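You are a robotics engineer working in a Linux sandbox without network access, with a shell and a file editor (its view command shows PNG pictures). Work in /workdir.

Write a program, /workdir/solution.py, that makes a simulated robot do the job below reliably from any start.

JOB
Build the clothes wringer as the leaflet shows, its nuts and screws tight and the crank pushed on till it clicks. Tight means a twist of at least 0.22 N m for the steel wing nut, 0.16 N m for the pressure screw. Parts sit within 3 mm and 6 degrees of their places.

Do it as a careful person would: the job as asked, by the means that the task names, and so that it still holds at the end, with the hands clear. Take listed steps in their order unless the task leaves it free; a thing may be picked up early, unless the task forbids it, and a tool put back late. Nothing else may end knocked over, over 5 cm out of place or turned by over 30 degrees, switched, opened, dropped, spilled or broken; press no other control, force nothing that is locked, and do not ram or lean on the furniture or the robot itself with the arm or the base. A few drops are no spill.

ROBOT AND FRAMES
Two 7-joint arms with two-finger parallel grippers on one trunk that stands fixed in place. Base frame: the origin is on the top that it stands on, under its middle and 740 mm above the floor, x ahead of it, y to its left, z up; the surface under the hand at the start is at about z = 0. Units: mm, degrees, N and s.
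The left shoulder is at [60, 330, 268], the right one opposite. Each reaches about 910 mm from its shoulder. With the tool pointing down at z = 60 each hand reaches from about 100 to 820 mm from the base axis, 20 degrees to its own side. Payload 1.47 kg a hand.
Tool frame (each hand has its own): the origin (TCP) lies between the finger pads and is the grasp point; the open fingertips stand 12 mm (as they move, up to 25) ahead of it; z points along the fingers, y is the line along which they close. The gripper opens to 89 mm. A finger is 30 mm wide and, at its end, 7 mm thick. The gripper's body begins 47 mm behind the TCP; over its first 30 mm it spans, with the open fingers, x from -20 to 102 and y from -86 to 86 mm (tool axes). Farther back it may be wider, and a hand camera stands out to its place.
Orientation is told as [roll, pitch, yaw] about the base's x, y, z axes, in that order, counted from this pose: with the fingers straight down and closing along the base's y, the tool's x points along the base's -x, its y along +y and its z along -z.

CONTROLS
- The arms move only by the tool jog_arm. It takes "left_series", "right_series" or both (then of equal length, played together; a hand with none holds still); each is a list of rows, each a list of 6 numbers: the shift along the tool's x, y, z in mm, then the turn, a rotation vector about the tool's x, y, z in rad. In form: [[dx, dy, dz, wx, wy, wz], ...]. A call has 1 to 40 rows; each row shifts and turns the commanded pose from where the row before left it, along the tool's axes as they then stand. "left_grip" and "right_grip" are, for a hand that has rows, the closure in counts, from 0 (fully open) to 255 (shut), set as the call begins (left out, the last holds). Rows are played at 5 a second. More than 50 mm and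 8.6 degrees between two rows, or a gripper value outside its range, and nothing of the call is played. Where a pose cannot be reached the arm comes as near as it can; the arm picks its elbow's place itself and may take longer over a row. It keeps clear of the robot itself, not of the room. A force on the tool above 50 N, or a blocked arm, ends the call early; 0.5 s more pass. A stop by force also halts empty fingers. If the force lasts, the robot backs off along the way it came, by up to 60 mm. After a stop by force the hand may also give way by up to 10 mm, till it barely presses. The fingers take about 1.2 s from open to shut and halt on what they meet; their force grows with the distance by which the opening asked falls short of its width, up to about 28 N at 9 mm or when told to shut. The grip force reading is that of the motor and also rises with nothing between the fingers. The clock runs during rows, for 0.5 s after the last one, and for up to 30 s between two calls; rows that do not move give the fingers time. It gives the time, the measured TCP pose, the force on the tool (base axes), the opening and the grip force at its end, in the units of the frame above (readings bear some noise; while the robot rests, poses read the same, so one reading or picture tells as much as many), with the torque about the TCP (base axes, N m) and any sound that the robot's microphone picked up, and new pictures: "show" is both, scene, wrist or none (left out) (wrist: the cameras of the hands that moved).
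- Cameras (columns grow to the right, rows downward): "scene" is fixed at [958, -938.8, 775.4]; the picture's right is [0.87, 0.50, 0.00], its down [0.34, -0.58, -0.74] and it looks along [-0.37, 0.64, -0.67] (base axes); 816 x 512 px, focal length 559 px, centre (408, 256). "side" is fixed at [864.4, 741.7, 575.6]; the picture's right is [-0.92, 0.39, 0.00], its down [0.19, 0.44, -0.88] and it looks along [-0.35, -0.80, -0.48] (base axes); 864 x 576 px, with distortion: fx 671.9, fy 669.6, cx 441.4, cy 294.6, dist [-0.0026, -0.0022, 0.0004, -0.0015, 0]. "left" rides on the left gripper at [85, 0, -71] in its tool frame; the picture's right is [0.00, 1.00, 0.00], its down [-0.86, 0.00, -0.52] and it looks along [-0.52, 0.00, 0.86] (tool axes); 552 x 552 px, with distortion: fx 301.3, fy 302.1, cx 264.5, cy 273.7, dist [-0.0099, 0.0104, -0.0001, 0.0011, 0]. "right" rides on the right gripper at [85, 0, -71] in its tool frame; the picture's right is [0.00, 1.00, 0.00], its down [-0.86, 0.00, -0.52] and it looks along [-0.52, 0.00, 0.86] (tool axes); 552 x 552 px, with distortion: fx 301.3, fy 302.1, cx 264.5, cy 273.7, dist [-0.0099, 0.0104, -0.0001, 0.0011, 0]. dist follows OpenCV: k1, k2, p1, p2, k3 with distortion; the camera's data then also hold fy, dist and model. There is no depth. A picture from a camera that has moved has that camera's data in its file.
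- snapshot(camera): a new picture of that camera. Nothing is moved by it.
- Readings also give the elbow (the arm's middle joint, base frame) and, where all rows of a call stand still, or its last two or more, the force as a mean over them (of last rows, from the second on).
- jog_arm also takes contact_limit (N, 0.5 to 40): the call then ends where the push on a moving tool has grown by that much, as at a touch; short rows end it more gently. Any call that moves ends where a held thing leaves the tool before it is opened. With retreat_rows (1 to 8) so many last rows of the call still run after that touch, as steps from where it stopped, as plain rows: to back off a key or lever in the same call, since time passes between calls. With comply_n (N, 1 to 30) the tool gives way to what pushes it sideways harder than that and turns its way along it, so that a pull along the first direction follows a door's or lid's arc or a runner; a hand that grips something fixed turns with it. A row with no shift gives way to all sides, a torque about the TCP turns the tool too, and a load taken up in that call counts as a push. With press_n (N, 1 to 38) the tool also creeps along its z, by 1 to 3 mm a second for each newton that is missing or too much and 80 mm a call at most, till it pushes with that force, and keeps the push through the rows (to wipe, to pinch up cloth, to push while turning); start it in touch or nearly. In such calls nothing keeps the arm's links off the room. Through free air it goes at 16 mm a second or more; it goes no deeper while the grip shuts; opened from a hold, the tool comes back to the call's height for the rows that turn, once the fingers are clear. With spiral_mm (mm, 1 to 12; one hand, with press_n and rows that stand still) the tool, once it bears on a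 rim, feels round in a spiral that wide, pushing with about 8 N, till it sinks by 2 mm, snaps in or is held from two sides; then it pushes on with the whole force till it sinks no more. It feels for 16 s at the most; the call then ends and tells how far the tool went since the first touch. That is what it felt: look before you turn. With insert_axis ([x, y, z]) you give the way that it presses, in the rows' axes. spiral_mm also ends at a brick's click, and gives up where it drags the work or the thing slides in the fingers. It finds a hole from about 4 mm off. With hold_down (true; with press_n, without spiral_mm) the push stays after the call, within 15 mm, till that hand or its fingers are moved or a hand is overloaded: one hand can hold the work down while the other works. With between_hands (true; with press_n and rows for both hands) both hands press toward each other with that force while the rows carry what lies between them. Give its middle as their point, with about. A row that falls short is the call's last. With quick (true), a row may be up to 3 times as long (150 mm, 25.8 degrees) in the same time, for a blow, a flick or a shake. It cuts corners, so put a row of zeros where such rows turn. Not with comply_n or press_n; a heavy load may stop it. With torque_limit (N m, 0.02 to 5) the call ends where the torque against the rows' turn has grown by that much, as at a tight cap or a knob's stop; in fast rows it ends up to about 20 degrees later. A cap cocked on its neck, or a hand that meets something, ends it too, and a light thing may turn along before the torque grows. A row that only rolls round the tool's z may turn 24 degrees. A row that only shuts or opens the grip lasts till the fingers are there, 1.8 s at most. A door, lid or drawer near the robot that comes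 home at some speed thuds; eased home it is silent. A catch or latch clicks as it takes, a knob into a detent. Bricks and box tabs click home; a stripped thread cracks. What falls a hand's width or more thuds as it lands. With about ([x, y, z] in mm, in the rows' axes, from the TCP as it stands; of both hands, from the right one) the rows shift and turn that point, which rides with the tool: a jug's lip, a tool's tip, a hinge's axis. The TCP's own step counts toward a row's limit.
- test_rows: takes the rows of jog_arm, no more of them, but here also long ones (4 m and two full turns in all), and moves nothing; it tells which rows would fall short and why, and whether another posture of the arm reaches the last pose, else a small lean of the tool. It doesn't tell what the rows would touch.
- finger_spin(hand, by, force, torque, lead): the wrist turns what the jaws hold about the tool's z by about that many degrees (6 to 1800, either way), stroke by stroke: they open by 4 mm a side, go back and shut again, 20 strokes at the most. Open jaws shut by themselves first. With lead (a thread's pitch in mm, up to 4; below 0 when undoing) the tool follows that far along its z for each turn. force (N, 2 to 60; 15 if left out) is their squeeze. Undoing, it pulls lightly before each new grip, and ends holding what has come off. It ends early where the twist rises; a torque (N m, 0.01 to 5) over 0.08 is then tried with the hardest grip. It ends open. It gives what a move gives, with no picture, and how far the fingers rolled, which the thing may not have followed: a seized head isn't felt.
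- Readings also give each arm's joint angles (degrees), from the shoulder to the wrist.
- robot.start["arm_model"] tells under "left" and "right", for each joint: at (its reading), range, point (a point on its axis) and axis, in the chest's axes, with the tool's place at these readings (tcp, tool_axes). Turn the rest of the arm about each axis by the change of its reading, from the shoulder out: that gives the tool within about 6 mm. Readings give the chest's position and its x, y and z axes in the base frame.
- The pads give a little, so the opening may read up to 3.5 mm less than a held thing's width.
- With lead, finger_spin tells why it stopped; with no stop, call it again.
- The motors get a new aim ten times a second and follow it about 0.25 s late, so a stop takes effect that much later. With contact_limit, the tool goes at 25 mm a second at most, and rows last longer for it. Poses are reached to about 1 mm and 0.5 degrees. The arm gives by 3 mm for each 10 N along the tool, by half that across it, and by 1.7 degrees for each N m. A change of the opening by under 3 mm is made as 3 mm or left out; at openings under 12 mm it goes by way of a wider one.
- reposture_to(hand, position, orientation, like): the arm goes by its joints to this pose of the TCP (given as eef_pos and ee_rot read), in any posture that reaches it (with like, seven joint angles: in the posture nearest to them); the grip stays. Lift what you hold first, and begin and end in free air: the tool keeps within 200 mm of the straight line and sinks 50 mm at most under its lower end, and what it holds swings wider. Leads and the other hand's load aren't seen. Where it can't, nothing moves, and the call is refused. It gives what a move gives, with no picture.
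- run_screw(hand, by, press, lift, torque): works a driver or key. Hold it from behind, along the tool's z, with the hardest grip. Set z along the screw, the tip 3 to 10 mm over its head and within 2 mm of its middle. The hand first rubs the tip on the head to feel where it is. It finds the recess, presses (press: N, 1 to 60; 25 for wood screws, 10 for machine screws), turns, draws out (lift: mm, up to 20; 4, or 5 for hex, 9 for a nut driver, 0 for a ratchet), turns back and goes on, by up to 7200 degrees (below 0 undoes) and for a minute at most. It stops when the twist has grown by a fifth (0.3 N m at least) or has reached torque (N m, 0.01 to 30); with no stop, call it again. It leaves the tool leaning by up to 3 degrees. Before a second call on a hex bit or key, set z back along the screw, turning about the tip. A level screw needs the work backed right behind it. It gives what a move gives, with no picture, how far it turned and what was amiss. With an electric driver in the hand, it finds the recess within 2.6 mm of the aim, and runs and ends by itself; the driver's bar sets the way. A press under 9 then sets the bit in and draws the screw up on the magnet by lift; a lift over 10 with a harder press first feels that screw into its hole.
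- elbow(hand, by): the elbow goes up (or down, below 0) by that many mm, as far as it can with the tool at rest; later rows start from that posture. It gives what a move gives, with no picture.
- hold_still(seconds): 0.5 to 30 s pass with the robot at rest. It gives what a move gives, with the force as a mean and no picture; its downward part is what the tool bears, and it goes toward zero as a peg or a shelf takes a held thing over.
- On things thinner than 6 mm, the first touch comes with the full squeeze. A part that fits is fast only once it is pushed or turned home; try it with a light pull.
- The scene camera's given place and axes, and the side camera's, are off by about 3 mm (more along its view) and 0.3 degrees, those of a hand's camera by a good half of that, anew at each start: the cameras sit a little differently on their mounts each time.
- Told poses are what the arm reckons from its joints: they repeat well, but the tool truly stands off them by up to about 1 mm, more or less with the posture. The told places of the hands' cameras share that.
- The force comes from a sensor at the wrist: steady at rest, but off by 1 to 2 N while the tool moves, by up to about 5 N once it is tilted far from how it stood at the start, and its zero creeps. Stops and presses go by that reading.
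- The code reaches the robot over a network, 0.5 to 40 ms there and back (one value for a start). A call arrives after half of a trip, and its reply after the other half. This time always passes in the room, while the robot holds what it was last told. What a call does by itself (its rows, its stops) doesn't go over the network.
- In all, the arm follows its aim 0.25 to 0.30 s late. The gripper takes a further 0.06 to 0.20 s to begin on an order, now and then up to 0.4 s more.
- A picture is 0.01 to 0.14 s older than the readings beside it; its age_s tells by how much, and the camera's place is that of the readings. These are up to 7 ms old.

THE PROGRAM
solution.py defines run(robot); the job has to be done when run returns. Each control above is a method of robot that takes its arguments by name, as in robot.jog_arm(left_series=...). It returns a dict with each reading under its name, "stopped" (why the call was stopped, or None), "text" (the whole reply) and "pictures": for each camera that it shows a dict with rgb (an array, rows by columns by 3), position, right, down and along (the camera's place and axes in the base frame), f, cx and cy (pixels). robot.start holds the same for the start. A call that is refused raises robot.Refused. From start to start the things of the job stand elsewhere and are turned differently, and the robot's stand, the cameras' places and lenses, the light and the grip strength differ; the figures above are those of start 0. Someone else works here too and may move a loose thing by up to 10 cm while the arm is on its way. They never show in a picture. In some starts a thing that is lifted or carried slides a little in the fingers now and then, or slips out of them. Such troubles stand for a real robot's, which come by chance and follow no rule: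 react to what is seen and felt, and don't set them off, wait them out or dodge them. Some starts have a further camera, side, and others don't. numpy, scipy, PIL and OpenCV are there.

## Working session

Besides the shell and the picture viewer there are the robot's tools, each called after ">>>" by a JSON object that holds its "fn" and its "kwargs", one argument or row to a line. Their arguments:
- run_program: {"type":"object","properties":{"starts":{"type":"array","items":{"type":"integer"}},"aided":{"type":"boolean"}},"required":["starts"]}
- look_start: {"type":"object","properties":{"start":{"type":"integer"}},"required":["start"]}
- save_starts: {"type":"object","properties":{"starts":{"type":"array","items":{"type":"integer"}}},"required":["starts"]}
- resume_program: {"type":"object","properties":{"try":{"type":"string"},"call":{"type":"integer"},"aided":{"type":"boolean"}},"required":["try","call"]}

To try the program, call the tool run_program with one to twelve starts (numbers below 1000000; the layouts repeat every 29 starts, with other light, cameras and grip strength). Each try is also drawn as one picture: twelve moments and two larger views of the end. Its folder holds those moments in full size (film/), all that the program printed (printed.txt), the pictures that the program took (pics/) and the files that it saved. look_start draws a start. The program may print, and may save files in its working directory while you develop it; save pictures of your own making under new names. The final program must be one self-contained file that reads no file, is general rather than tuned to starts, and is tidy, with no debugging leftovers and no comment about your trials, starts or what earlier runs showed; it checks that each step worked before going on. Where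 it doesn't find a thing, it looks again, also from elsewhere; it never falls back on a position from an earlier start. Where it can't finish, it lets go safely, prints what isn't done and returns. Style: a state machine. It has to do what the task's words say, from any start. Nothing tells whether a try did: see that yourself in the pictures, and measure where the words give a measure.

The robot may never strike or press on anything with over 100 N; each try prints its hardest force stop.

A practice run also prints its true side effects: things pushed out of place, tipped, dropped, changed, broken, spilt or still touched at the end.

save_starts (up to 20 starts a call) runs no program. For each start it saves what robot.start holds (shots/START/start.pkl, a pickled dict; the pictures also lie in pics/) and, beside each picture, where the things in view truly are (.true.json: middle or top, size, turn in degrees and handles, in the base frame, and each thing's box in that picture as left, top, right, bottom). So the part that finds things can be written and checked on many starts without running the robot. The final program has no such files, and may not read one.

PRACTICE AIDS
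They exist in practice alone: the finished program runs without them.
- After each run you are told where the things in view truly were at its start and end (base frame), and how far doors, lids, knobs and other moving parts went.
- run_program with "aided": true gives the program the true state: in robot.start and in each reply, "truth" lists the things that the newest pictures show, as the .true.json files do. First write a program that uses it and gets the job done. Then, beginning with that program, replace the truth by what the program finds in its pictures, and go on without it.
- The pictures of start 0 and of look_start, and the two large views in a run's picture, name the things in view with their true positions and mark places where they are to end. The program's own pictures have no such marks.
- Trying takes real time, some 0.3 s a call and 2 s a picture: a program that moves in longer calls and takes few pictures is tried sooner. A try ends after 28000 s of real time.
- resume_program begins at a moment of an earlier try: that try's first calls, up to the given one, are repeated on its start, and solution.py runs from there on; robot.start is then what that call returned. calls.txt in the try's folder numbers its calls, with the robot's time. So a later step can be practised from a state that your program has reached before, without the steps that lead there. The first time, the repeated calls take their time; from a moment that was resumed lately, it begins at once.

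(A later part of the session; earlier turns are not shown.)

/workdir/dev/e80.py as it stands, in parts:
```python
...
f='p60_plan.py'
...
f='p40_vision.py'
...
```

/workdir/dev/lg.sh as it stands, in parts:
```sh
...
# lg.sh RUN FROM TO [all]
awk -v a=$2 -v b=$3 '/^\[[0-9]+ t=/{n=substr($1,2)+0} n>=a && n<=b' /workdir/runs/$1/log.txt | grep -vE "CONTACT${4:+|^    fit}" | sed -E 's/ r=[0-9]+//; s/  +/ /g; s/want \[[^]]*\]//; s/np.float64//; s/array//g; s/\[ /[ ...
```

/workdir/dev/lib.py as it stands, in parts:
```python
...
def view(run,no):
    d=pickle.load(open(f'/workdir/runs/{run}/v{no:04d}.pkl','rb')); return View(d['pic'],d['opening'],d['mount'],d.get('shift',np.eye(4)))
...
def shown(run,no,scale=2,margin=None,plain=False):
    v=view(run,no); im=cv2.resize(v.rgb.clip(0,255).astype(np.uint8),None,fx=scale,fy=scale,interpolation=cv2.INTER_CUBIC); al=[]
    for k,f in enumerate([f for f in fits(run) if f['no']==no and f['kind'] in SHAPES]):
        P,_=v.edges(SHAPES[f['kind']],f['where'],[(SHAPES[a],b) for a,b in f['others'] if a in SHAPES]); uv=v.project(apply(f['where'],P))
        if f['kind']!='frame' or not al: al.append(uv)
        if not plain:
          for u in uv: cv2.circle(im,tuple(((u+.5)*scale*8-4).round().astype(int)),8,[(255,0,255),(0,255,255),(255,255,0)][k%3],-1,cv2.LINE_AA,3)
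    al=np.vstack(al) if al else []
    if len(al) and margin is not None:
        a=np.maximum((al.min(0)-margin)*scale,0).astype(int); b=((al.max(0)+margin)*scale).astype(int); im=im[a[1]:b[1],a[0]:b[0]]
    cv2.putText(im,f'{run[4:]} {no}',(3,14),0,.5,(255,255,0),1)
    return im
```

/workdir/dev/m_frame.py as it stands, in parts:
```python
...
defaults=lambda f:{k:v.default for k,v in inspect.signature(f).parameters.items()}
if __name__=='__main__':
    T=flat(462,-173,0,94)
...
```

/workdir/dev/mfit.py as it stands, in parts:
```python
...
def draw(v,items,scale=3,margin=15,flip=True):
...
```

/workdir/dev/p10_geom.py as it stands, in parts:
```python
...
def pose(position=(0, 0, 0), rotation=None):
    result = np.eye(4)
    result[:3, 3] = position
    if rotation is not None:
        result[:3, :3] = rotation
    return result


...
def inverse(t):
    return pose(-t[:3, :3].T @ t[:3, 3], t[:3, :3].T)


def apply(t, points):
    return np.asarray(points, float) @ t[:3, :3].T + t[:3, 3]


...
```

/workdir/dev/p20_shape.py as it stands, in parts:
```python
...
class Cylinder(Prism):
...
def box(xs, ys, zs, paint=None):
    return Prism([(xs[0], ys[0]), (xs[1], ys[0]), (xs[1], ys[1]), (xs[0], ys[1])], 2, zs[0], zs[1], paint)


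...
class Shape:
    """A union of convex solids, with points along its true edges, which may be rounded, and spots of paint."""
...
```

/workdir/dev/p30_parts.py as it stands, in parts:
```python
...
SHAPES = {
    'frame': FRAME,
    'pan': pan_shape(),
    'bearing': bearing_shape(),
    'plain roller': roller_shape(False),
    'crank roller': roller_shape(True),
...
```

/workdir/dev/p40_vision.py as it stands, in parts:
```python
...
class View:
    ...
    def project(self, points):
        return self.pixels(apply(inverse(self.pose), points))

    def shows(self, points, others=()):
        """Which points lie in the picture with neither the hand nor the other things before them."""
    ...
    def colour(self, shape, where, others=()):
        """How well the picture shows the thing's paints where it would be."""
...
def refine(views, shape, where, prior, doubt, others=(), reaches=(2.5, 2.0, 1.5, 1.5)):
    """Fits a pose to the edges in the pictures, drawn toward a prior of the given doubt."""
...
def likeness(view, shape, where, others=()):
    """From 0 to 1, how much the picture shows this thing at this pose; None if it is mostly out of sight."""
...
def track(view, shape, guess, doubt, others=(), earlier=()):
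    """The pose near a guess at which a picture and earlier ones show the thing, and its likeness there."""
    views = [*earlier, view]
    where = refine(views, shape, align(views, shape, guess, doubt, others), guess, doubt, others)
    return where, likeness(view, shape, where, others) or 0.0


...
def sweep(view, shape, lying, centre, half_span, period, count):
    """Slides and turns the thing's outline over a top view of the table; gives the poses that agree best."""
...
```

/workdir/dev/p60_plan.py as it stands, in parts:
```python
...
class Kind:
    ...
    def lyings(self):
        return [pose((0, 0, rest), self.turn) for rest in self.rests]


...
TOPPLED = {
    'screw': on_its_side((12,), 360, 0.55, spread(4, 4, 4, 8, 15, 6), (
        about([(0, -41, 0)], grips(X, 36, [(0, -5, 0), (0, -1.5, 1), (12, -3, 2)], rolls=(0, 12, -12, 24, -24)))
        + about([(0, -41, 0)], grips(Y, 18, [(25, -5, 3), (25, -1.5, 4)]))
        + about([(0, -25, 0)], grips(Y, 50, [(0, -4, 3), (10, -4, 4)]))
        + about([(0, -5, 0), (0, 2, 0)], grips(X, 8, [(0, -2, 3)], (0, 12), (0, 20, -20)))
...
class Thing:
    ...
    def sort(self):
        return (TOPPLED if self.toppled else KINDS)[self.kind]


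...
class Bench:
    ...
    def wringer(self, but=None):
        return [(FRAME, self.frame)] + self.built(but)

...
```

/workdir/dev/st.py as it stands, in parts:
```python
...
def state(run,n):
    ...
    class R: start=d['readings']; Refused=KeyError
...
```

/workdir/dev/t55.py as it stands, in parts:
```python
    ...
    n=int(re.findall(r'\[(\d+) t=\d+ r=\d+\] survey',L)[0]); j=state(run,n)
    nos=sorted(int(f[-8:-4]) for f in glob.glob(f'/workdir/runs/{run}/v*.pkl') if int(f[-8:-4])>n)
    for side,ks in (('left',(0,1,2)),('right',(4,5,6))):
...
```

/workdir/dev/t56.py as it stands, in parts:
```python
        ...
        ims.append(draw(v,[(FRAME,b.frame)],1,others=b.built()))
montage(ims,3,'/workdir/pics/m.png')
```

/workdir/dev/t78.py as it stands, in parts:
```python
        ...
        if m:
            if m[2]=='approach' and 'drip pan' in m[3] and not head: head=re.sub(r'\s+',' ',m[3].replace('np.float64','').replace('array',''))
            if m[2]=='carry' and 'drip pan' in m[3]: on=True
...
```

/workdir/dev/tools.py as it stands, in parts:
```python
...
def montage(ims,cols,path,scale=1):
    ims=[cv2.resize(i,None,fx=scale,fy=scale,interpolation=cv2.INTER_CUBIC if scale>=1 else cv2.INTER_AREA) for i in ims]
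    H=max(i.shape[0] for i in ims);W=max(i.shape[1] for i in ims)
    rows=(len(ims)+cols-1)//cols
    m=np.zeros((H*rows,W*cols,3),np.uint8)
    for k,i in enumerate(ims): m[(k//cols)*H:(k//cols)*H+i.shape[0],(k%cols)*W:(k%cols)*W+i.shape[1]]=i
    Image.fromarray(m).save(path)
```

>>> {"fn": "run_program", "kwargs": {
  "starts": [6,7,8,9,10,11],
  "aided": true
}}

```text
start 6: the program ran to its end; ended at 230 s after 77 calls; force stops 0; side effects: none; picture: runs/027_start6/film.png
truly, at the start (base frame, mm): wringer frame middle [450.0, -214.0, 104.0], turned 81.0 degrees; drip pan middle [551.0, 12.0, 14.0], turned -176.0 degrees; plain roller middle [516.0, -434.0, 24.0], turned 93.0 degrees; crank roller middle [519.0, -506.0, 24.0], turned 93.0 degrees; brass bearing middle [638.0, -569.0, 14.0], turned 93.0 degrees; saddle block middle [483.0, -576.0, 18.0], turned 93.0 degrees; coil spring middle [612.0, -206.0, 16.0], turned 86.0 degrees; feed board middle [526.0, -639.0, 20.0], turned -177.0 degrees; brass bearing middle [563.0, -572.0, 14.0], turned 93.0 degrees; saddle block middle [408.0, -580.0, 18.0], turned 93.0 degrees; coil spring middle [672.0, -210.0, 16.0], turned 86.0 degrees; feed board middle [484.0, 245.0, 22.0], turned 168.0 degrees; pressure bar middle [546.0, 81.0, 20.0], turned -176.0 degrees; top beam middle [542.0, 150.0, 22.0], turned -176.0 degrees; steel wing nut middle [664.0, -322.0, 14.0], turned 86.0 degrees; pressure screw middle [606.0, -318.0, 29.0], turned 86.0 degrees
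truly, at the end (base frame, mm): wringer frame middle [450.0, -214.0, 104.0], turned 81.0 degrees; drip pan middle [551.0, 12.0, 14.0], turned -176.0 degrees; plain roller middle [516.0, -434.0, 24.0], turned 93.0 degrees; crank roller middle [519.0, -506.0, 24.0], turned 93.0 degrees; brass bearing middle [638.0, -569.0, 14.0], turned 93.0 degrees; saddle block middle [483.0, -576.0, 18.0], turned 93.0 degrees; coil spring middle [612.0, -206.0, 16.0], turned 86.0 degrees; feed board middle [526.0, -639.0, 20.0], turned -177.0 degrees; brass bearing middle [563.0, -572.0, 14.0], turned 93.0 degrees; saddle block middle [408.0, -580.0, 18.0], turned 93.0 degrees; coil spring middle [686.0, -207.0, 16.0], turned 91.0 degrees; feed board middle [484.0, 245.0, 22.0], turned 168.0 degrees; pressure bar middle [546.0, 81.0, 20.0], turned -176.0 degrees; top beam middle [542.0, 150.0, 22.0], turned -176.0 degrees; steel wing nut middle [664.0, -322.0, 14.0], turned 86.0 degrees; pressure screw middle [606.0, -318.0, 29.0], turned 86.0 degrees
END ('finish', 'right pressure screw') calls 77 t 230.3 real 727

start 7: the program ran to its end; ended at 185 s after 67 calls; force stops 0; side effects: none; picture: runs/027_start7/film.png
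truly, at the start (base frame, mm): wringer frame middle [455.0, -113.0, 104.0], turned 92.0 degrees; drip pan middle [525.0, 104.0, 14.0], turned 180.0 degrees; plain roller middle [551.0, -329.0, 24.0], turned 89.0 degrees; crank roller middle [550.0, -401.0, 24.0], turned 89.0 degrees; brass bearing middle [664.0, -471.0, 14.0], turned 89.0 degrees; saddle block middle [509.0, -469.0, 18.0], turned 89.0 degrees; coil spring middle [599.0, -110.0, 16.0], turned 93.0 degrees; feed board middle [549.0, -535.0, 20.0], turned 179.0 degrees; brass bearing middle [604.0, -464.0, 14.0], turned 172.0 degrees; saddle block middle [409.0, -457.0, 18.0], turned -19.0 degrees; coil spring middle [659.0, -107.0, 16.0], turned 93.0 degrees; feed board middle [585.0, 332.0, 22.0], turned 167.0 degrees; pressure bar middle [525.0, 173.0, 20.0], turned 180.0 degrees; top beam middle [525.0, 242.0, 22.0], turned 180.0 degrees; steel wing nut middle [664.0, -219.0, 14.0], turned 93.0 degrees; pressure screw middle [606.0, -222.0, 29.0], turned 93.0 degrees
truly, at the end (base frame, mm): wringer frame middle [455.0, -113.0, 104.0], turned 92.0 degrees; drip pan middle [525.0, 104.0, 14.0], turned 180.0 degrees; plain roller middle [551.0, -329.0, 24.0], turned 89.0 degrees; crank roller middle [550.0, -401.0, 24.0], turned 89.0 degrees; brass bearing middle [664.0, -471.0, 14.0], turned 89.0 degrees; saddle block middle [509.0, -469.0, 18.0], turned 89.0 degrees; coil spring middle [606.0, -90.0, 12.0], turned 160.0 degrees; feed board middle [549.0, -535.0, 20.0], turned 179.0 degrees; brass bearing middle [604.0, -464.0, 14.0], turned 172.0 degrees; saddle block middle [409.0, -457.0, 18.0], turned -19.0 degrees; coil spring middle [659.0, -107.0, 16.0], turned 93.0 degrees; feed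 board middle [585.0, 332.0, 22.0], turned 167.0 degrees; pressure bar middle [525.0, 173.0, 20.0], turned 180.0 degrees; top beam middle [525.0, 242.0, 22.0], turned 180.0 degrees; steel wing nut middle [664.0, -219.0, 14.0], turned 93.0 degrees; pressure screw middle [606.0, -222.0, 29.0], turned 93.0 degrees
END ('finish', 'right pressure screw') calls 67 t 185.3 real 582

start 8: the program ran to its end; ended at 236 s after 85 calls; force stops 0; side effects: none; picture: runs/027_start8/film.png
truly, at the start (base frame, mm): wringer frame middle [441.0, -11.0, 104.0], turned 87.0 degrees; drip pan middle [520.0, 204.0, 14.0], turned -179.0 degrees; plain roller middle [530.0, -228.0, 24.0], turned 95.0 degrees; crank roller middle [536.0, -300.0, 24.0], turned 95.0 degrees; brass bearing middle [656.0, -359.0, 14.0], turned 95.0 degrees; saddle block middle [501.0, -372.0, 18.0], turned 95.0 degrees; coil spring middle [607.0, -10.0, 16.0], turned 91.0 degrees; feed board middle [512.0, -464.0, 22.0], turned -14.0 degrees; brass bearing middle [581.0, -365.0, 14.0], turned 95.0 degrees; saddle block middle [427.0, -378.0, 18.0], turned 95.0 degrees; coil spring middle [667.0, -9.0, 16.0], turned 91.0 degrees; feed board middle [516.0, 415.0, 20.0], turned -179.0 degrees; pressure bar middle [519.0, 273.0, 20.0], turned -179.0 degrees; top beam middle [517.0, 342.0, 22.0], turned -179.0 degrees; steel wing nut middle [669.0, -121.0, 14.0], turned 91.0 degrees; pressure screw middle [611.0, -122.0, 29.0], turned 91.0 degrees
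truly, at the end (base frame, mm): wringer frame middle [441.0, -11.0, 104.0], turned 87.0 degrees; drip pan middle [520.0, 204.0, 14.0], turned -179.0 degrees; plain roller middle [530.0, -228.0, 24.0], turned 95.0 degrees; crank roller middle [536.0, -300.0, 24.0], turned 95.0 degrees; brass bearing middle [656.0, -359.0, 14.0], turned 95.0 degrees; saddle block middle [501.0, -372.0, 18.0], turned 95.0 degrees; coil spring middle [607.0, -10.0, 16.0], turned 91.0 degrees; feed board middle [512.0, -464.0, 22.0], turned -14.0 degrees; brass bearing middle [581.0, -365.0, 14.0], turned 95.0 degrees; saddle block middle [427.0, -378.0, 18.0], turned 95.0 degrees; coil spring middle [667.0, -9.0, 16.0], turned 91.0 degrees; feed board middle [516.0, 415.0, 20.0], turned -179.0 degrees; pressure bar middle [519.0, 273.0, 20.0], turned -179.0 degrees; top beam middle [517.0, 342.0, 22.0], turned -179.0 degrees; steel wing nut middle [668.0, -121.0, 14.0], turned 91.0 degrees; pressure screw middle [610.0, -122.0, 29.0], turned 91.0 degrees
END ('finish', 'right pressure screw') calls 85 t 235.6 real 756

start 9: the program ran to its end; ended at 195 s after 88 calls; force stops 0; side effects: none; picture: runs/027_start9/film.png
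truly, at the start (base frame, mm): wringer frame middle [444.0, -219.0, 104.0], turned 90.0 degrees; drip pan middle [535.0, -3.0, 14.0], turned 180.0 degrees; plain roller middle [536.0, -416.0, 24.0], turned 91.0 degrees; crank roller middle [536.0, -488.0, 24.0], turned 91.0 degrees; brass bearing middle [652.0, -555.0, 14.0], turned 91.0 degrees; saddle block middle [497.0, -557.0, 18.0], turned 91.0 degrees; coil spring middle [600.0, -208.0, 16.0], turned 90.0 degrees; feed board middle [538.0, -621.0, 20.0], turned -179.0 degrees; brass bearing middle [577.0, -556.0, 14.0], turned 91.0 degrees; saddle block middle [422.0, -557.0, 18.0], turned 91.0 degrees; coil spring middle [660.0, -208.0, 16.0], turned 90.0 degrees; feed board middle [536.0, 208.0, 20.0], turned 180.0 degrees; pressure bar middle [535.0, 66.0, 20.0], turned 180.0 degrees; top beam middle [536.0, 135.0, 22.0], turned 180.0 degrees; steel wing nut middle [660.0, -320.0, 14.0], turned 90.0 degrees; pressure screw middle [602.0, -320.0, 29.0], turned 90.0 degrees
truly, at the end (base frame, mm): wringer frame middle [444.0, -219.0, 104.0], turned 90.0 degrees; drip pan middle [535.0, -3.0, 14.0], turned 180.0 degrees; plain roller middle [536.0, -416.0, 24.0], turned 91.0 degrees; crank roller middle [536.0, -488.0, 24.0], turned 91.0 degrees; brass bearing middle [652.0, -555.0, 14.0], turned 91.0 degrees; saddle block middle [497.0, -557.0, 18.0], turned 91.0 degrees; coil spring middle [607.0, -213.0, 16.0], turned 93.0 degrees; feed board middle [538.0, -621.0, 20.0], turned -179.0 degrees; brass bearing middle [577.0, -556.0, 14.0], turned 91.0 degrees; saddle block middle [422.0, -557.0, 18.0], turned 91.0 degrees; coil spring middle [660.0, -208.0, 16.0], turned 90.0 degrees; feed board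 middle [536.0, 208.0, 20.0], turned 180.0 degrees; pressure bar middle [535.0, 66.0, 20.0], turned 180.0 degrees; top beam middle [536.0, 135.0, 22.0], turned 180.0 degrees; steel wing nut middle [660.0, -320.0, 14.0], turned 90.0 degrees; pressure screw middle [602.0, -320.0, 29.0], turned 90.0 degrees
END ('finish', None) calls 88 t 194.5 real 644

start 10: the program ran to its end; ended at 301 s after 109 calls; force stops 0; side effects: none; picture: runs/027_start10/film.png
truly, at the start (base frame, mm): wringer frame middle [444.0, -209.0, 104.0], turned 88.0 degrees; drip pan middle [516.0, 6.0, 14.0], turned -179.0 degrees; plain roller middle [536.0, -433.0, 24.0], turned 86.0 degrees; crank roller middle [531.0, -505.0, 24.0], turned 86.0 degrees; brass bearing middle [645.0, -622.0, 14.0], turned 154.0 degrees; saddle block middle [484.0, -596.0, 18.0], turned 81.0 degrees; coil spring middle [600.0, -208.0, 16.0], turned 90.0 degrees; feed board middle [466.0, -663.0, 22.0], turned 176.0 degrees; brass bearing middle [567.0, -576.0, 14.0], turned 86.0 degrees; saddle block middle [412.0, -566.0, 18.0], turned 86.0 degrees; coil spring middle [660.0, -208.0, 16.0], turned 90.0 degrees; feed board middle [512.0, 217.0, 20.0], turned -179.0 degrees; pressure bar middle [514.0, 75.0, 20.0], turned -179.0 degrees; top beam middle [513.0, 144.0, 22.0], turned -179.0 degrees; steel wing nut middle [660.0, -320.0, 14.0], turned 90.0 degrees; pressure screw middle [602.0, -320.0, 29.0], turned 90.0 degrees
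truly, at the end (base frame, mm): wringer frame middle [444.0, -209.0, 104.0], turned 88.0 degrees; drip pan middle [516.0, 6.0, 14.0], turned -179.0 degrees; plain roller middle [536.0, -433.0, 24.0], turned 86.0 degrees; crank roller middle [531.0, -505.0, 24.0], turned 86.0 degrees; brass bearing middle [645.0, -622.0, 14.0], turned 154.0 degrees; saddle block middle [484.0, -596.0, 18.0], turned 81.0 degrees; coil spring middle [600.0, -208.0, 16.0], turned 90.0 degrees; feed board middle [466.0, -663.0, 22.0], turned 176.0 degrees; brass bearing middle [567.0, -576.0, 14.0], turned 86.0 degrees; saddle block middle [412.0, -566.0, 18.0], turned 86.0 degrees; coil spring middle [637.0, -233.0, 12.0], turned 158.0 degrees; feed board middle [512.0, 217.0, 20.0], turned -179.0 degrees; pressure bar middle [514.0, 75.0, 20.0], turned -179.0 degrees; top beam middle [295.0, -408.0, 8.0], turned -90.0 degrees; steel wing nut middle [660.0, -320.0, 14.0], turned 90.0 degrees; pressure screw middle [602.0, -320.0, 29.0], turned 90.0 degrees
END ('finish', 'right spring') calls 109 t 300.8 real 988

start 11: the program ran to its end; ended at 328 s after 179 calls; force stops 0; side effects: none; picture: runs/027_start11/film.png
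truly, at the start (base frame, mm): wringer frame middle [452.0, -205.0, 104.0], turned 82.0 degrees; drip pan middle [550.0, 18.0, 14.0], turned -174.0 degrees; plain roller middle [525.0, -426.0, 24.0], turned 90.0 degrees; crank roller middle [525.0, -498.0, 24.0], turned 90.0 degrees; brass bearing middle [640.0, -565.0, 14.0], turned 90.0 degrees; saddle block middle [485.0, -565.0, 18.0], turned 90.0 degrees; coil spring middle [621.0, -219.0, 16.0], turned 92.0 degrees; feed board middle [509.0, -652.0, 22.0], turned 165.0 degrees; brass bearing middle [565.0, -565.0, 14.0], turned 90.0 degrees; saddle block middle [410.0, -565.0, 18.0], turned 90.0 degrees; coil spring middle [680.0, -217.0, 16.0], turned 92.0 degrees; feed board middle [527.0, 228.0, 20.0], turned -174.0 degrees; pressure bar middle [543.0, 87.0, 20.0], turned -174.0 degrees; top beam middle [535.0, 155.0, 22.0], turned -174.0 degrees; steel wing nut middle [685.0, -329.0, 14.0], turned 92.0 degrees; pressure screw middle [627.0, -331.0, 29.0], turned 92.0 degrees
truly, at the end (base frame, mm): wringer frame middle [452.0, -205.0, 104.0], turned 82.0 degrees; drip pan middle [550.0, 18.0, 14.0], turned -174.0 degrees; plain roller middle [525.0, -426.0, 24.0], turned 90.0 degrees; crank roller middle [525.0, -498.0, 24.0], turned 90.0 degrees; brass bearing middle [643.0, -565.0, 14.0], turned 90.0 degrees; saddle block middle [531.0, -596.0, 18.0], turned 117.0 degrees; coil spring middle [621.0, -219.0, 16.0], turned 92.0 degrees; feed board middle [509.0, -652.0, 22.0], turned 165.0 degrees; brass bearing middle [607.0, -578.0, 14.0], turned 85.0 degrees; saddle block middle [410.0, -565.0, 18.0], turned 90.0 degrees; coil spring middle [681.0, -217.0, 16.0], turned 92.0 degrees; feed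 board middle [527.0, 228.0, 20.0], turned -174.0 degrees; pressure bar middle [543.0, 87.0, 20.0], turned -174.0 degrees; top beam middle [535.0, 155.0, 22.0], turned -174.0 degrees; steel wing nut middle [685.0, -329.0, 14.0], turned 93.0 degrees; pressure screw middle [627.0, -331.0, 29.0], turned 92.0 degrees
END ('finish', None) calls 179 t 327.5 real 1128
```

```bash
cd /workdir/dev && for r in 6 7 8 10; do echo == $r; grep -vE "^    fit|CONTACT|^     " /workdir/runs/027_start$r/log.txt | sed -E 's/ r=[0-9]+//; s/np.float64//g; s/array//g; s/  +/ /g' | awk '/DROP/{p=1} p' | grep -vE "choose:|search:|took in \[\] " | cut -c1-190; done
```

```text
== 6
DROP screw [ 7.37 12.44 19.76]
Setback: dropped
[36 t=103] recover: right pressure screw 
 took in [('screw', 0.86, [647.0, -250.0, 14.0]), ('spring', 1.07, [606.0, -267.0, 12.0])] missing []
 took in [('screw', 0.64, [663.0, -214.0, 4.0])] missing []
[44 t=140] approach: right pressure screw ('right', ([ 0. , 0. , 60.7]), 0.0, 21.4, 0.0, True, 0)
 elbow {'hand': 'right', 'by': 28.891078339435694} -> [243.1, -240.0, 485.2]
Setback: the screw is no longer where it was
[47 t=147] recover: right pressure screw 
 took in [('screw', 0.61, [649.0, -251.0, 7.0])] missing []
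 elbow {'hand': 'right', 'by': 36.13474783687241} -> [-84.1, -402.0, 519.0]
 elbow {'hand': 'right', 'by': 24.37991743690361} -> [39.1, -382.0, 560.1]
No screw is to be found that can be taken.
[75 t=224] finish: right pressure screw 
Not done: right pressure screw
END ('finish', 'right pressure screw') calls 77 t 230.3 real 727
== 7
DROP screw [ 0.01 2.09 36.03]
Setback: dropped
[35 t=104] recover: right pressure screw 
 took in [('spring', 0.65, [606.0, -164.0, 4.0])] missing ['screw']
 elbow {'hand': 'right', 'by': 16.425539471983143} -> [51.0, -383.0, 561.0]
 elbow {'hand': 'right', 'by': 16.16432834531372} -> [-4.0, -423.9, 542.9]
 took in [('spring', (0.66), [417.0, -274.0, 12.0])] missing ['screw']
 elbow {'hand': 'right', 'by': 37.42898916765262} -> [122.8, -278.9, 554.1]
 took in [('spring', 0.8, [434.0, -294.0, 12.0])] missing ['screw']
 elbow {'hand': 'right', 'by': 162.80772119074015} -> [-120.0, -268.1, 497.0]
 #64 elbow ['right hand out of reach, approached as far as the arm can: row 1']
No screw is to be found that can be taken.
[65 t=178] finish: right pressure screw 
Not done: right pressure screw
END ('finish', 'right pressure screw') calls 67 t 185.3 real 582
== 8
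DROP screw [-12.17 -9.36 17.75]
Setback: dropped
[46 t=126] recover: right pressure screw 
 took in [('screw', 0.8, [590.0, -52.0, 11.0])] missing []
 took in [('screw', 0.8, [602.0, -77.0, 4.0])] missing []
[52 t=146] approach: right pressure screw ('right', ([ 0. , 0. , 60.7]), 0.0, 21.4, 0.0, True, 0)
Setback: the screw is no longer where it was
[54 t=151] recover: right pressure screw 
 elbow {'hand': 'right', 'by': 17.828895925807387} -> [190.2, -223.0, 513.0]
 elbow {'hand': 'right', 'by': 51.122923441169405} -> [108.2, -274.0, 556.1]
 elbow {'hand': 'right', 'by': 162.41181426966614} -> [-45.9, -275.1, 541.0]
 #82 elbow ['right hand out of reach, approached as far as the arm can: row 1']
No screw is to be found that can be taken.
[83 t=228] finish: right pressure screw 
Not done: right pressure screw
END ('finish', 'right pressure screw') calls 85 t 235.6 real 756
== 10
DROP spring [-7.72 -5.08 38.14]
Setback: dropped
[36 t=106] recover: right spring 
 took in [('spring', 0.74, [571.0, -243.0, 13.0])] missing []
 took in [('spring', 0.76, [625.0, -239.0, 12.0])] missing []
 elbow {'hand': 'right', 'by': 51.489289460402745} -> [-70.1, -421.9, 519.0]
 took in [('spring', 0.79, [633.0, -246.0, 12.0])] missing []
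 took in [('spring', 0.73, [577.0, -198.0, 12.0])] missing []
 took in [('spring', 0.63, [638.0, -226.0, 4.0])] missing []
[61 t=186] approach: right spring ('right', ([ 0. , 0. , 42.46]), 0.0, 31.5, 30.0, True, 0)
 elbow {'hand': 'right', 'by': 21.094128382117447} -> [232.0, -266.0, 501.9]
Setback: the spring is no longer where it was
[64 t=196] recover: right spring 
 took in [('spring', 1.47, [387.0, 167.0, 12.0])] missing []
[75 t=224] approach: right spring ('right', ([-23.81, 0. , 19.29]), (0.8), 68.0, 0.0, False, 0)
 TRUTH beam in frame [357.2 -53.9 22.4] yaw -179.0 tilt 0 minus mine [ 0.8 1.6 -0.4] frame err [-0. 1.6] 87.6
[80 t=237] take: right spring 
[83 t=244] carry: right spring (54.1, ([-0.5 , -0.8 , -1.9 , 0.11, -0.05, 0.03]))
[90 t=256] insert: right spring 
[95 t=264] let_go: right spring 
[97 t=267] approach: right spring ('left', ([ 0. , 19.96, -2. ]), (2.0), 31.5, 0.0, False, 90)
Setback: the spring is no longer where it was
[100 t=280] recover: right spring 
No spring is to be found that can be taken.
[107 t=294] finish: right spring 
Not done: right spring
END ('finish', 'right spring') calls 109 t 300.8 real 988
```

```bash
cd /workdir/dev && cat > crops.py <<'E'
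from lib import *
import sys
def crop(run,no,p,half=60):
    v=view(run,no); q=np.array([p],float); u=v.project(q)[0].round().astype(int); d=apply(inverse(v.pose),q)[0,2]; half=int(half*v.focal/d)
    im=np.pad(v.rgb.clip(0,255).astype(np.uint8),((900,900),(900,900),(0,0)))[u[1]+900-half:u[1]+900+half,u[0]+900-half:u[0]+900+half]
    im=cv2.resize(im,(300,300),interpolation=cv2.INTER_CUBIC); cv2.putText(im,f'{run[4:]} {no}',(3,14),0,.5,(255,255,0),1); return im
def nos(run): return [int(f[-8:-4]) for f in sorted(glob.glob(f'/workdir/runs/{run}/v*.pkl'))]
if __name__=='__main__':
    ims=[]
    for it in sys.argv[1:]:
        run,a,k,x,y=it.split(':')
        for n in [n for n in nos(run) if n>=int(a)][:int(k)]: ims.append(crop(run,n,(float(x),float(y),12)))
    montage(ims,4,'/workdir/pics/m.png')
E
python crops.py 027_start6:37:3:640:-240 027_start7:36:3:610:-130 027_start8:47:3:600:-70 027_start10:37:2:600:-235 027_start10:65:1:387:167
```

```text
(no output)
```

View /workdir/pics/m.png

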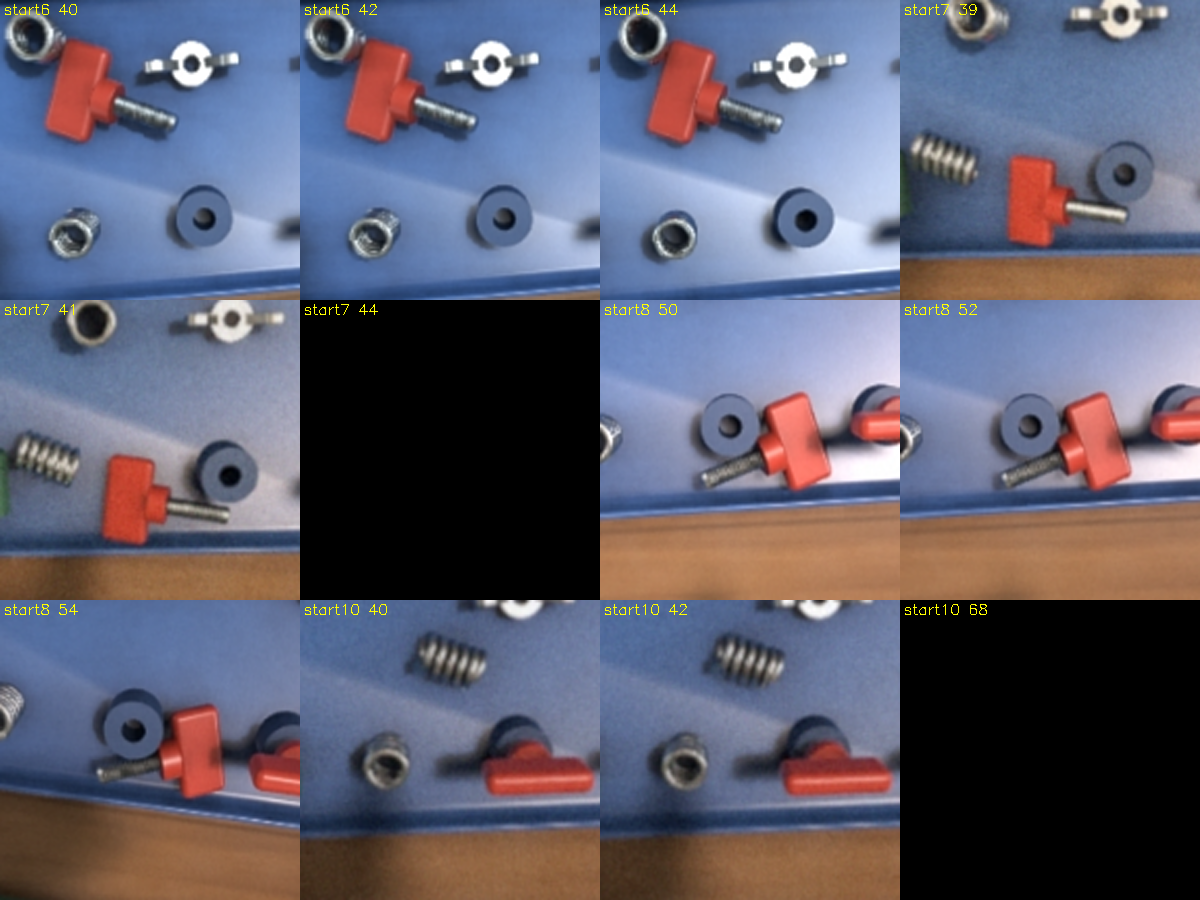

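```bash
cd /workdir/dev && cat > t84.py <<'E'
from st import *
from crops import nos
ims=[]
for run,n,no,kind,c in (('027_start6',36,40,'screw',(640,-240)),('027_start7',35,39,'screw',(610,-130)),('027_start8',46,50,'screw',(600,-70)),('026_start144',516,518,'screw',(610,-320)),('027_start10',36,40,'spring',(630,-230)),('027_start7',35,39,'spring',(610,-130)),('025_start8',37,39,'spring',(620,-10)),('025_start8',37,44,'spring',(620,-10))):
    ns=[int(f[-8:-4]) for f in sorted(glob.glob(f'/workdir/runs/{run}/s0*.pkl'))]; n=min(ns,key=lambda k:abs(k-n))
    j=state(run,n); b=j.bench; b.things=[t for t in b.things if t.kind!=kind]
    v=view(run,no); sort=TOPPLED[kind]; sh=SHAPES[kind]; R=[]
    for sc,g in sweep(v,sh,sort.lyings[0],c,190,sort.period,6):
        w,l=track(v,sh,g,sort.doubt,b.wringer()); R.append((l,sc,w,v.colour(sh,w)))
    print(run,no,[(round(l,2),round(sc,2),round(co,2),apply(w,(0,0,12 if kind=='spring' else 30)).round().tolist(),round(w[2,2],2),round(w[2,0],2)) for l,sc,w,co in R[:5]])
    w=max(R,key=lambda r:r[0])[2]
    ims.append(cv2.resize(draw(v,[(sh,w)],6,10),(380,380)))
montage(ims,4,'/workdir/pics/m.png')
E
python t84.py 2>&1 | sed 's/np.float64//g'
```

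```text
027_start6 40 [(0.48, 0.43, 1.0, [661.0, -225.0, 7.0], (-0.2), (-0.11)), (0.43, 0.34, 1.0, [662.0, -225.0, 8.0], (-0.16), (-0.07)), (0.27, 0.28, 0.71, [672.0, -207.0, 10.0], (-0.01), (0.17)), (0.18, 0.22, 0.7, [663.0, -201.0, 7.0], (-0.12), (-0.15)), (0.16, 0.21, 0.99, [668.0, -229.0, 9.0], (-0.09), (0.05))]
027_start7 39 [(0.19, 0.11, 0.35, [602.0, -235.0, 18.0], (0.12), (-0.11)), (0.07, 0.11, 0.73, [598.0, -212.0, 17.0], (0.13), (-0.09)), (0.16, 0.08, 0.39, [600.0, -240.0, 18.0], (0.19), (0.13)), (0.14, 0.06, 0.51, [598.0, -215.0, 5.0], (-0.11), (0.73)), (0.17, 0.03, 0.55, [600.0, -231.0, 7.0], (-0.11), (-0.12))]
027_start8 50 [(0.42, 0.24, 0.97, [599.0, -81.0, 12.0], (0.04), (-0.14)), (0.19, 0.22, 0.8, [602.0, -87.0, 7.0], (-0.13), (-0.24)), (0.26, 0.2, 0.95, [606.0, -94.0, 8.0], (-0.2), (0.02)), (0.08, 0.2, 0.85, [593.0, -99.0, 20.0], (0.28), (-0.36)), (0.17, 0.2, 0.85, [608.0, -77.0, 7.0], (-0.16), (0.04))]
026_start144 518 [(0.26, 0.27, 0.57, [604.0, -300.0, 5.0], (-0.13), (-0.44)), (0.45, 0.26, 0.79, [606.0, -323.0, 15.0], (0.13), (0.36)), (0.24, 0.22, 0.62, [597.0, -324.0, 14.0], (0.02), (0.03)), (0.23, 0.18, 0.61, [602.0, -301.0, 16.0], (0.08), (-0.33)), (0.3, 0.16, 0.89, [610.0, -322.0, 24.0], (0.24), (-0.26))]
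027_start10 40 [(0.15, 0.5, 0.8, [589.0, -206.0, 12.0], (-0.0), (-0.0)), (0.55, 0.49, 0.85, [602.0, -319.0, 13.0], (-0.0), (-0.0)), (0.34, 0.44, 0.9, [595.0, -206.0, 12.0], (-0.0), (0.0)), (0.24, 0.43, 0.47, [623.0, -415.0, 12.0], (-0.0), (-0.0)), (0.3, 0.42, 0.95, [582.0, -241.0, 12.0], (0.0), (-0.0))]
027_start7 39 [(0.27, 0.45, 0.68, [632.0, -303.0, 12.0], (-0.0), (-0.0)), (0.24, 0.4, 0.74, [641.0, -296.0, 12.0], (-0.0), (-0.0)), (0.45, 0.38, 0.87, [599.0, -157.0, 13.0], (-0.0), (-0.0)), (0.1, 0.36, 0.0, [502.0, -213.0, 12.0], (-0.0), (0.0)), (0.21, 0.35, 0.29, [656.0, -105.0, 12.0], (-0.0), (0.0))]
025_start8 39 [(0.33, 0.53, 0.0, [623.0, -12.0, 13.0], (-0.0), (0.0)), (0.22, 0.47, 0.37, [616.0, -195.0, 11.0], (-0.0), (-0.0)), (0.0, 0.45, 0.5, [516.0, 129.0, 12.0], (0.0), (0.0)), (0.16, 0.42, 0.78, [619.0, -190.0, 12.0], (-0.0), (0.0)), (0.24, 0.42, 0.12, [666.0, -6.0, 12.0], (-0.0), (-0.0))]
025_start8 44 [(0.0, 0.6, 0.5, [591.0, -65.0, 12.0], (0.0), (0.0)), (0.44, 0.53, 0.9, [622.0, -13.0, 10.0], (0.0), (-0.0)), (0.19, 0.45, 0.0, [666.0, -7.0, 12.0], (-0.0), (-0.0)), (0.0, 0.45, 0.5, [589.0, -65.0, 12.0], (0.0), (0.0)), (0.0, 0.44, 0.5, [587.0, -44.0, 12.0], (0.0), (0.0))]
```

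View /workdir/pics/m.png

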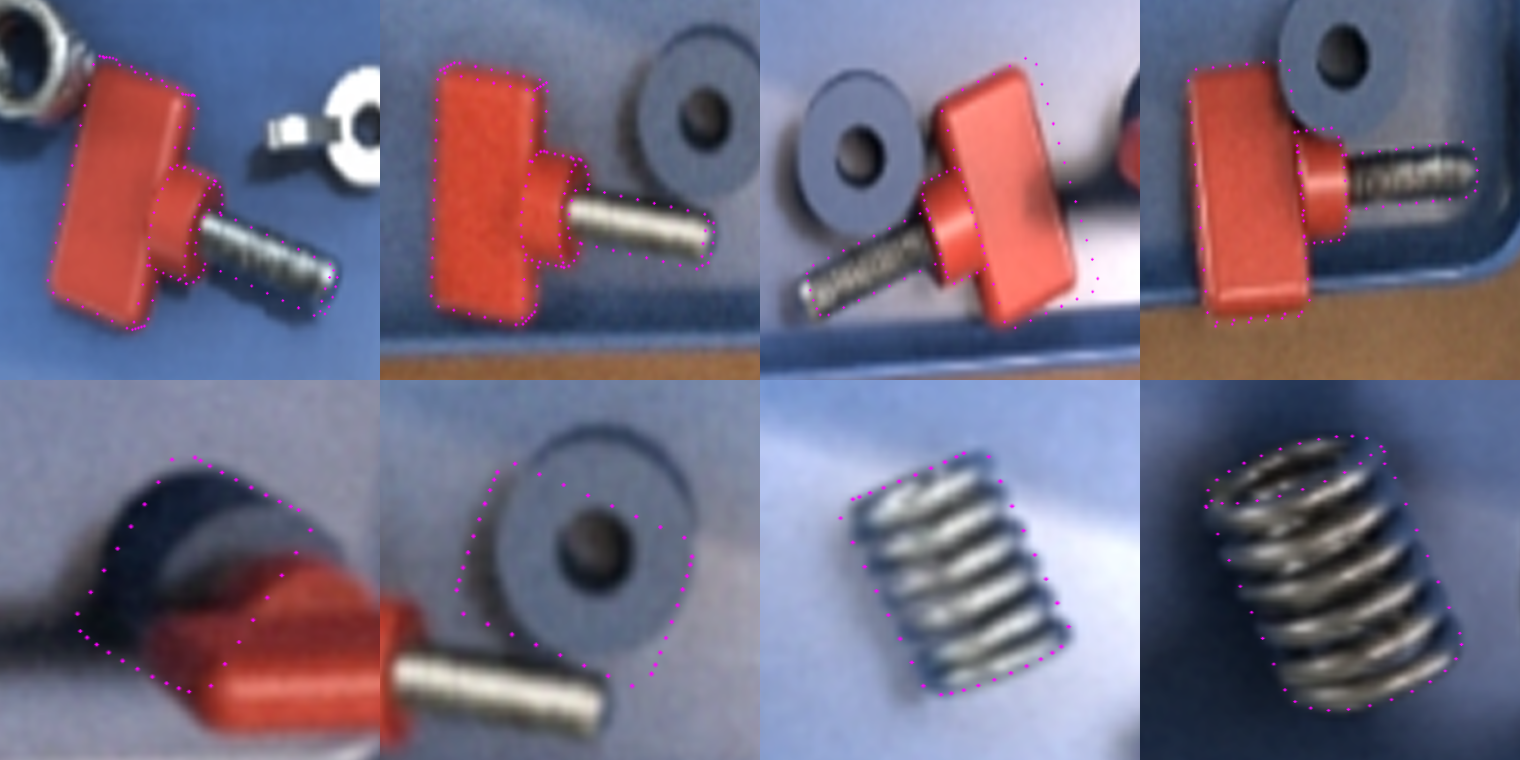

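```bash
cd /workdir/dev && cat > t85.py <<'E'
from st import *
from crops import nos
def mk_screw(p):
    a,b,c,w,t,R,r,rd=p
    return Shape([box((-w,w),(-t,t),(b,c),'red'),Cylinder((0,0),R,2,a,b,'red'),Cylinder((0,0),r,2,0,a)],spacing=3,rounding=rd)
P=np.array([24.5,32,50,18,3.7,8,4,1.0]); sort=TOPPLED['screw']; cases=[]
for run,no,c in (('027_start6',40,(660,-225)),('027_start7',39,(596,-135)),('027_start8',50,(599,-81)),('026_start144',518,(606,-323))):
    vs=[view(run,n) for n in nos(run) if n>=no]; vs=[v for v in vs if v.shows(np.array([[*c,12.]])).all() and np.linalg.norm(v.pose[:3,3]-(*c,12))<330]
    sh=SHAPES['screw']; R=[track(vs[0],sh,g,sort.doubt,(),vs[1:6]) for sc,g in sweep(vs[0],sh,sort.lyings[0],c,45,360,6)]
    w=max(R,key=lambda r:r[1])[0]; cases.append([vs[:7],w]); print(run,len(vs),[round(likeness(v,sh,w) or 0,2) for v in vs[:7]],w[:3,3],w[2,:3])
def score(p,upd=False):
    sh=mk_screw(p); s=[]
    for c in cases:
        w=refine(c[0],sh,c[1],c[1],sort.doubt)
        if upd: c[1]=w
        s+=[likeness(v,sh,w) or 0 for v in c[0]]
    return np.mean(s)
best=score(P,True); print(best)
for it in range(3):
    for k,d in enumerate((1,1,1,.6,.4,.5,.4,.5)):
        for sg in (1,-1):
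            while True:
                q=P.copy(); q[k]+=sg*d/(1+it*.5); s=score(q)
                if s>best+.002: P,best=q,score(q,True)
                else: break
    print(P,best,flush=True)
sh=mk_screw(P); ims=[]
for vs,w in cases:
    print(w[:3,3],w[2,:3],'bottom',apply(w,sh.corners)[:,2].min().round(1))
    for v in (vs[0],vs[-1]): ims.append(cv2.resize(draw(v,[(sh,w)],6,10),(380,380)))
montage(ims,4,'/workdir/pics/m.png')
E
timeout 550 python t85.py 2>&1 | sed 's/np.float64//g'
```

```text
027_start6 8 [0.42, 0.42, 0.45, -0.03, 0.44, 0.43, 0.41] [ 649.02 -251.42   12.92] [ 0.22  0.98 -0.02]
027_start7 4 [0.22, 0.25, 0.28, 0.31] [ 585.49 -162.17   15.66] [-0.07  0.99 -0.15]
027_start8 7 [0.43, 0.44, 0.41, 0.49, 0.44, 0.49, 0.34] [589.99 -51.66  15.  ] [-0.02  0.97 -0.23]
026_start144 7 [0.41, 0.41, 0.32, 0.45, 0.39, 0.37, 0.32] [ 607.99 -353.13   10.79] [0.08 0.99 0.1 ]
0.38088160585508946
[24.5 33.  50.  18.   3.3  7.5  4.   1.5] 0.4390076630655886
[25.17 33.   50.   18.    3.03  7.5   3.73  1.5 ] 0.4514671200468716
[25.17 33.   50.   18.    3.03  7.5   3.73  1.5 ] 0.4514671200468716
[ 648.8  -252.04   15.89] [ 0.12  0.98 -0.17] bottom 2.2
[ 585.34 -162.57   15.65] [-0.11  0.99 -0.11] bottom 4.6
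[590.01 -50.27  18.23] [ 0.    0.98 -0.19] bottom 4.5
[ 607.63 -352.89   11.07] [0.5  0.85 0.15] bottom 4.6
```

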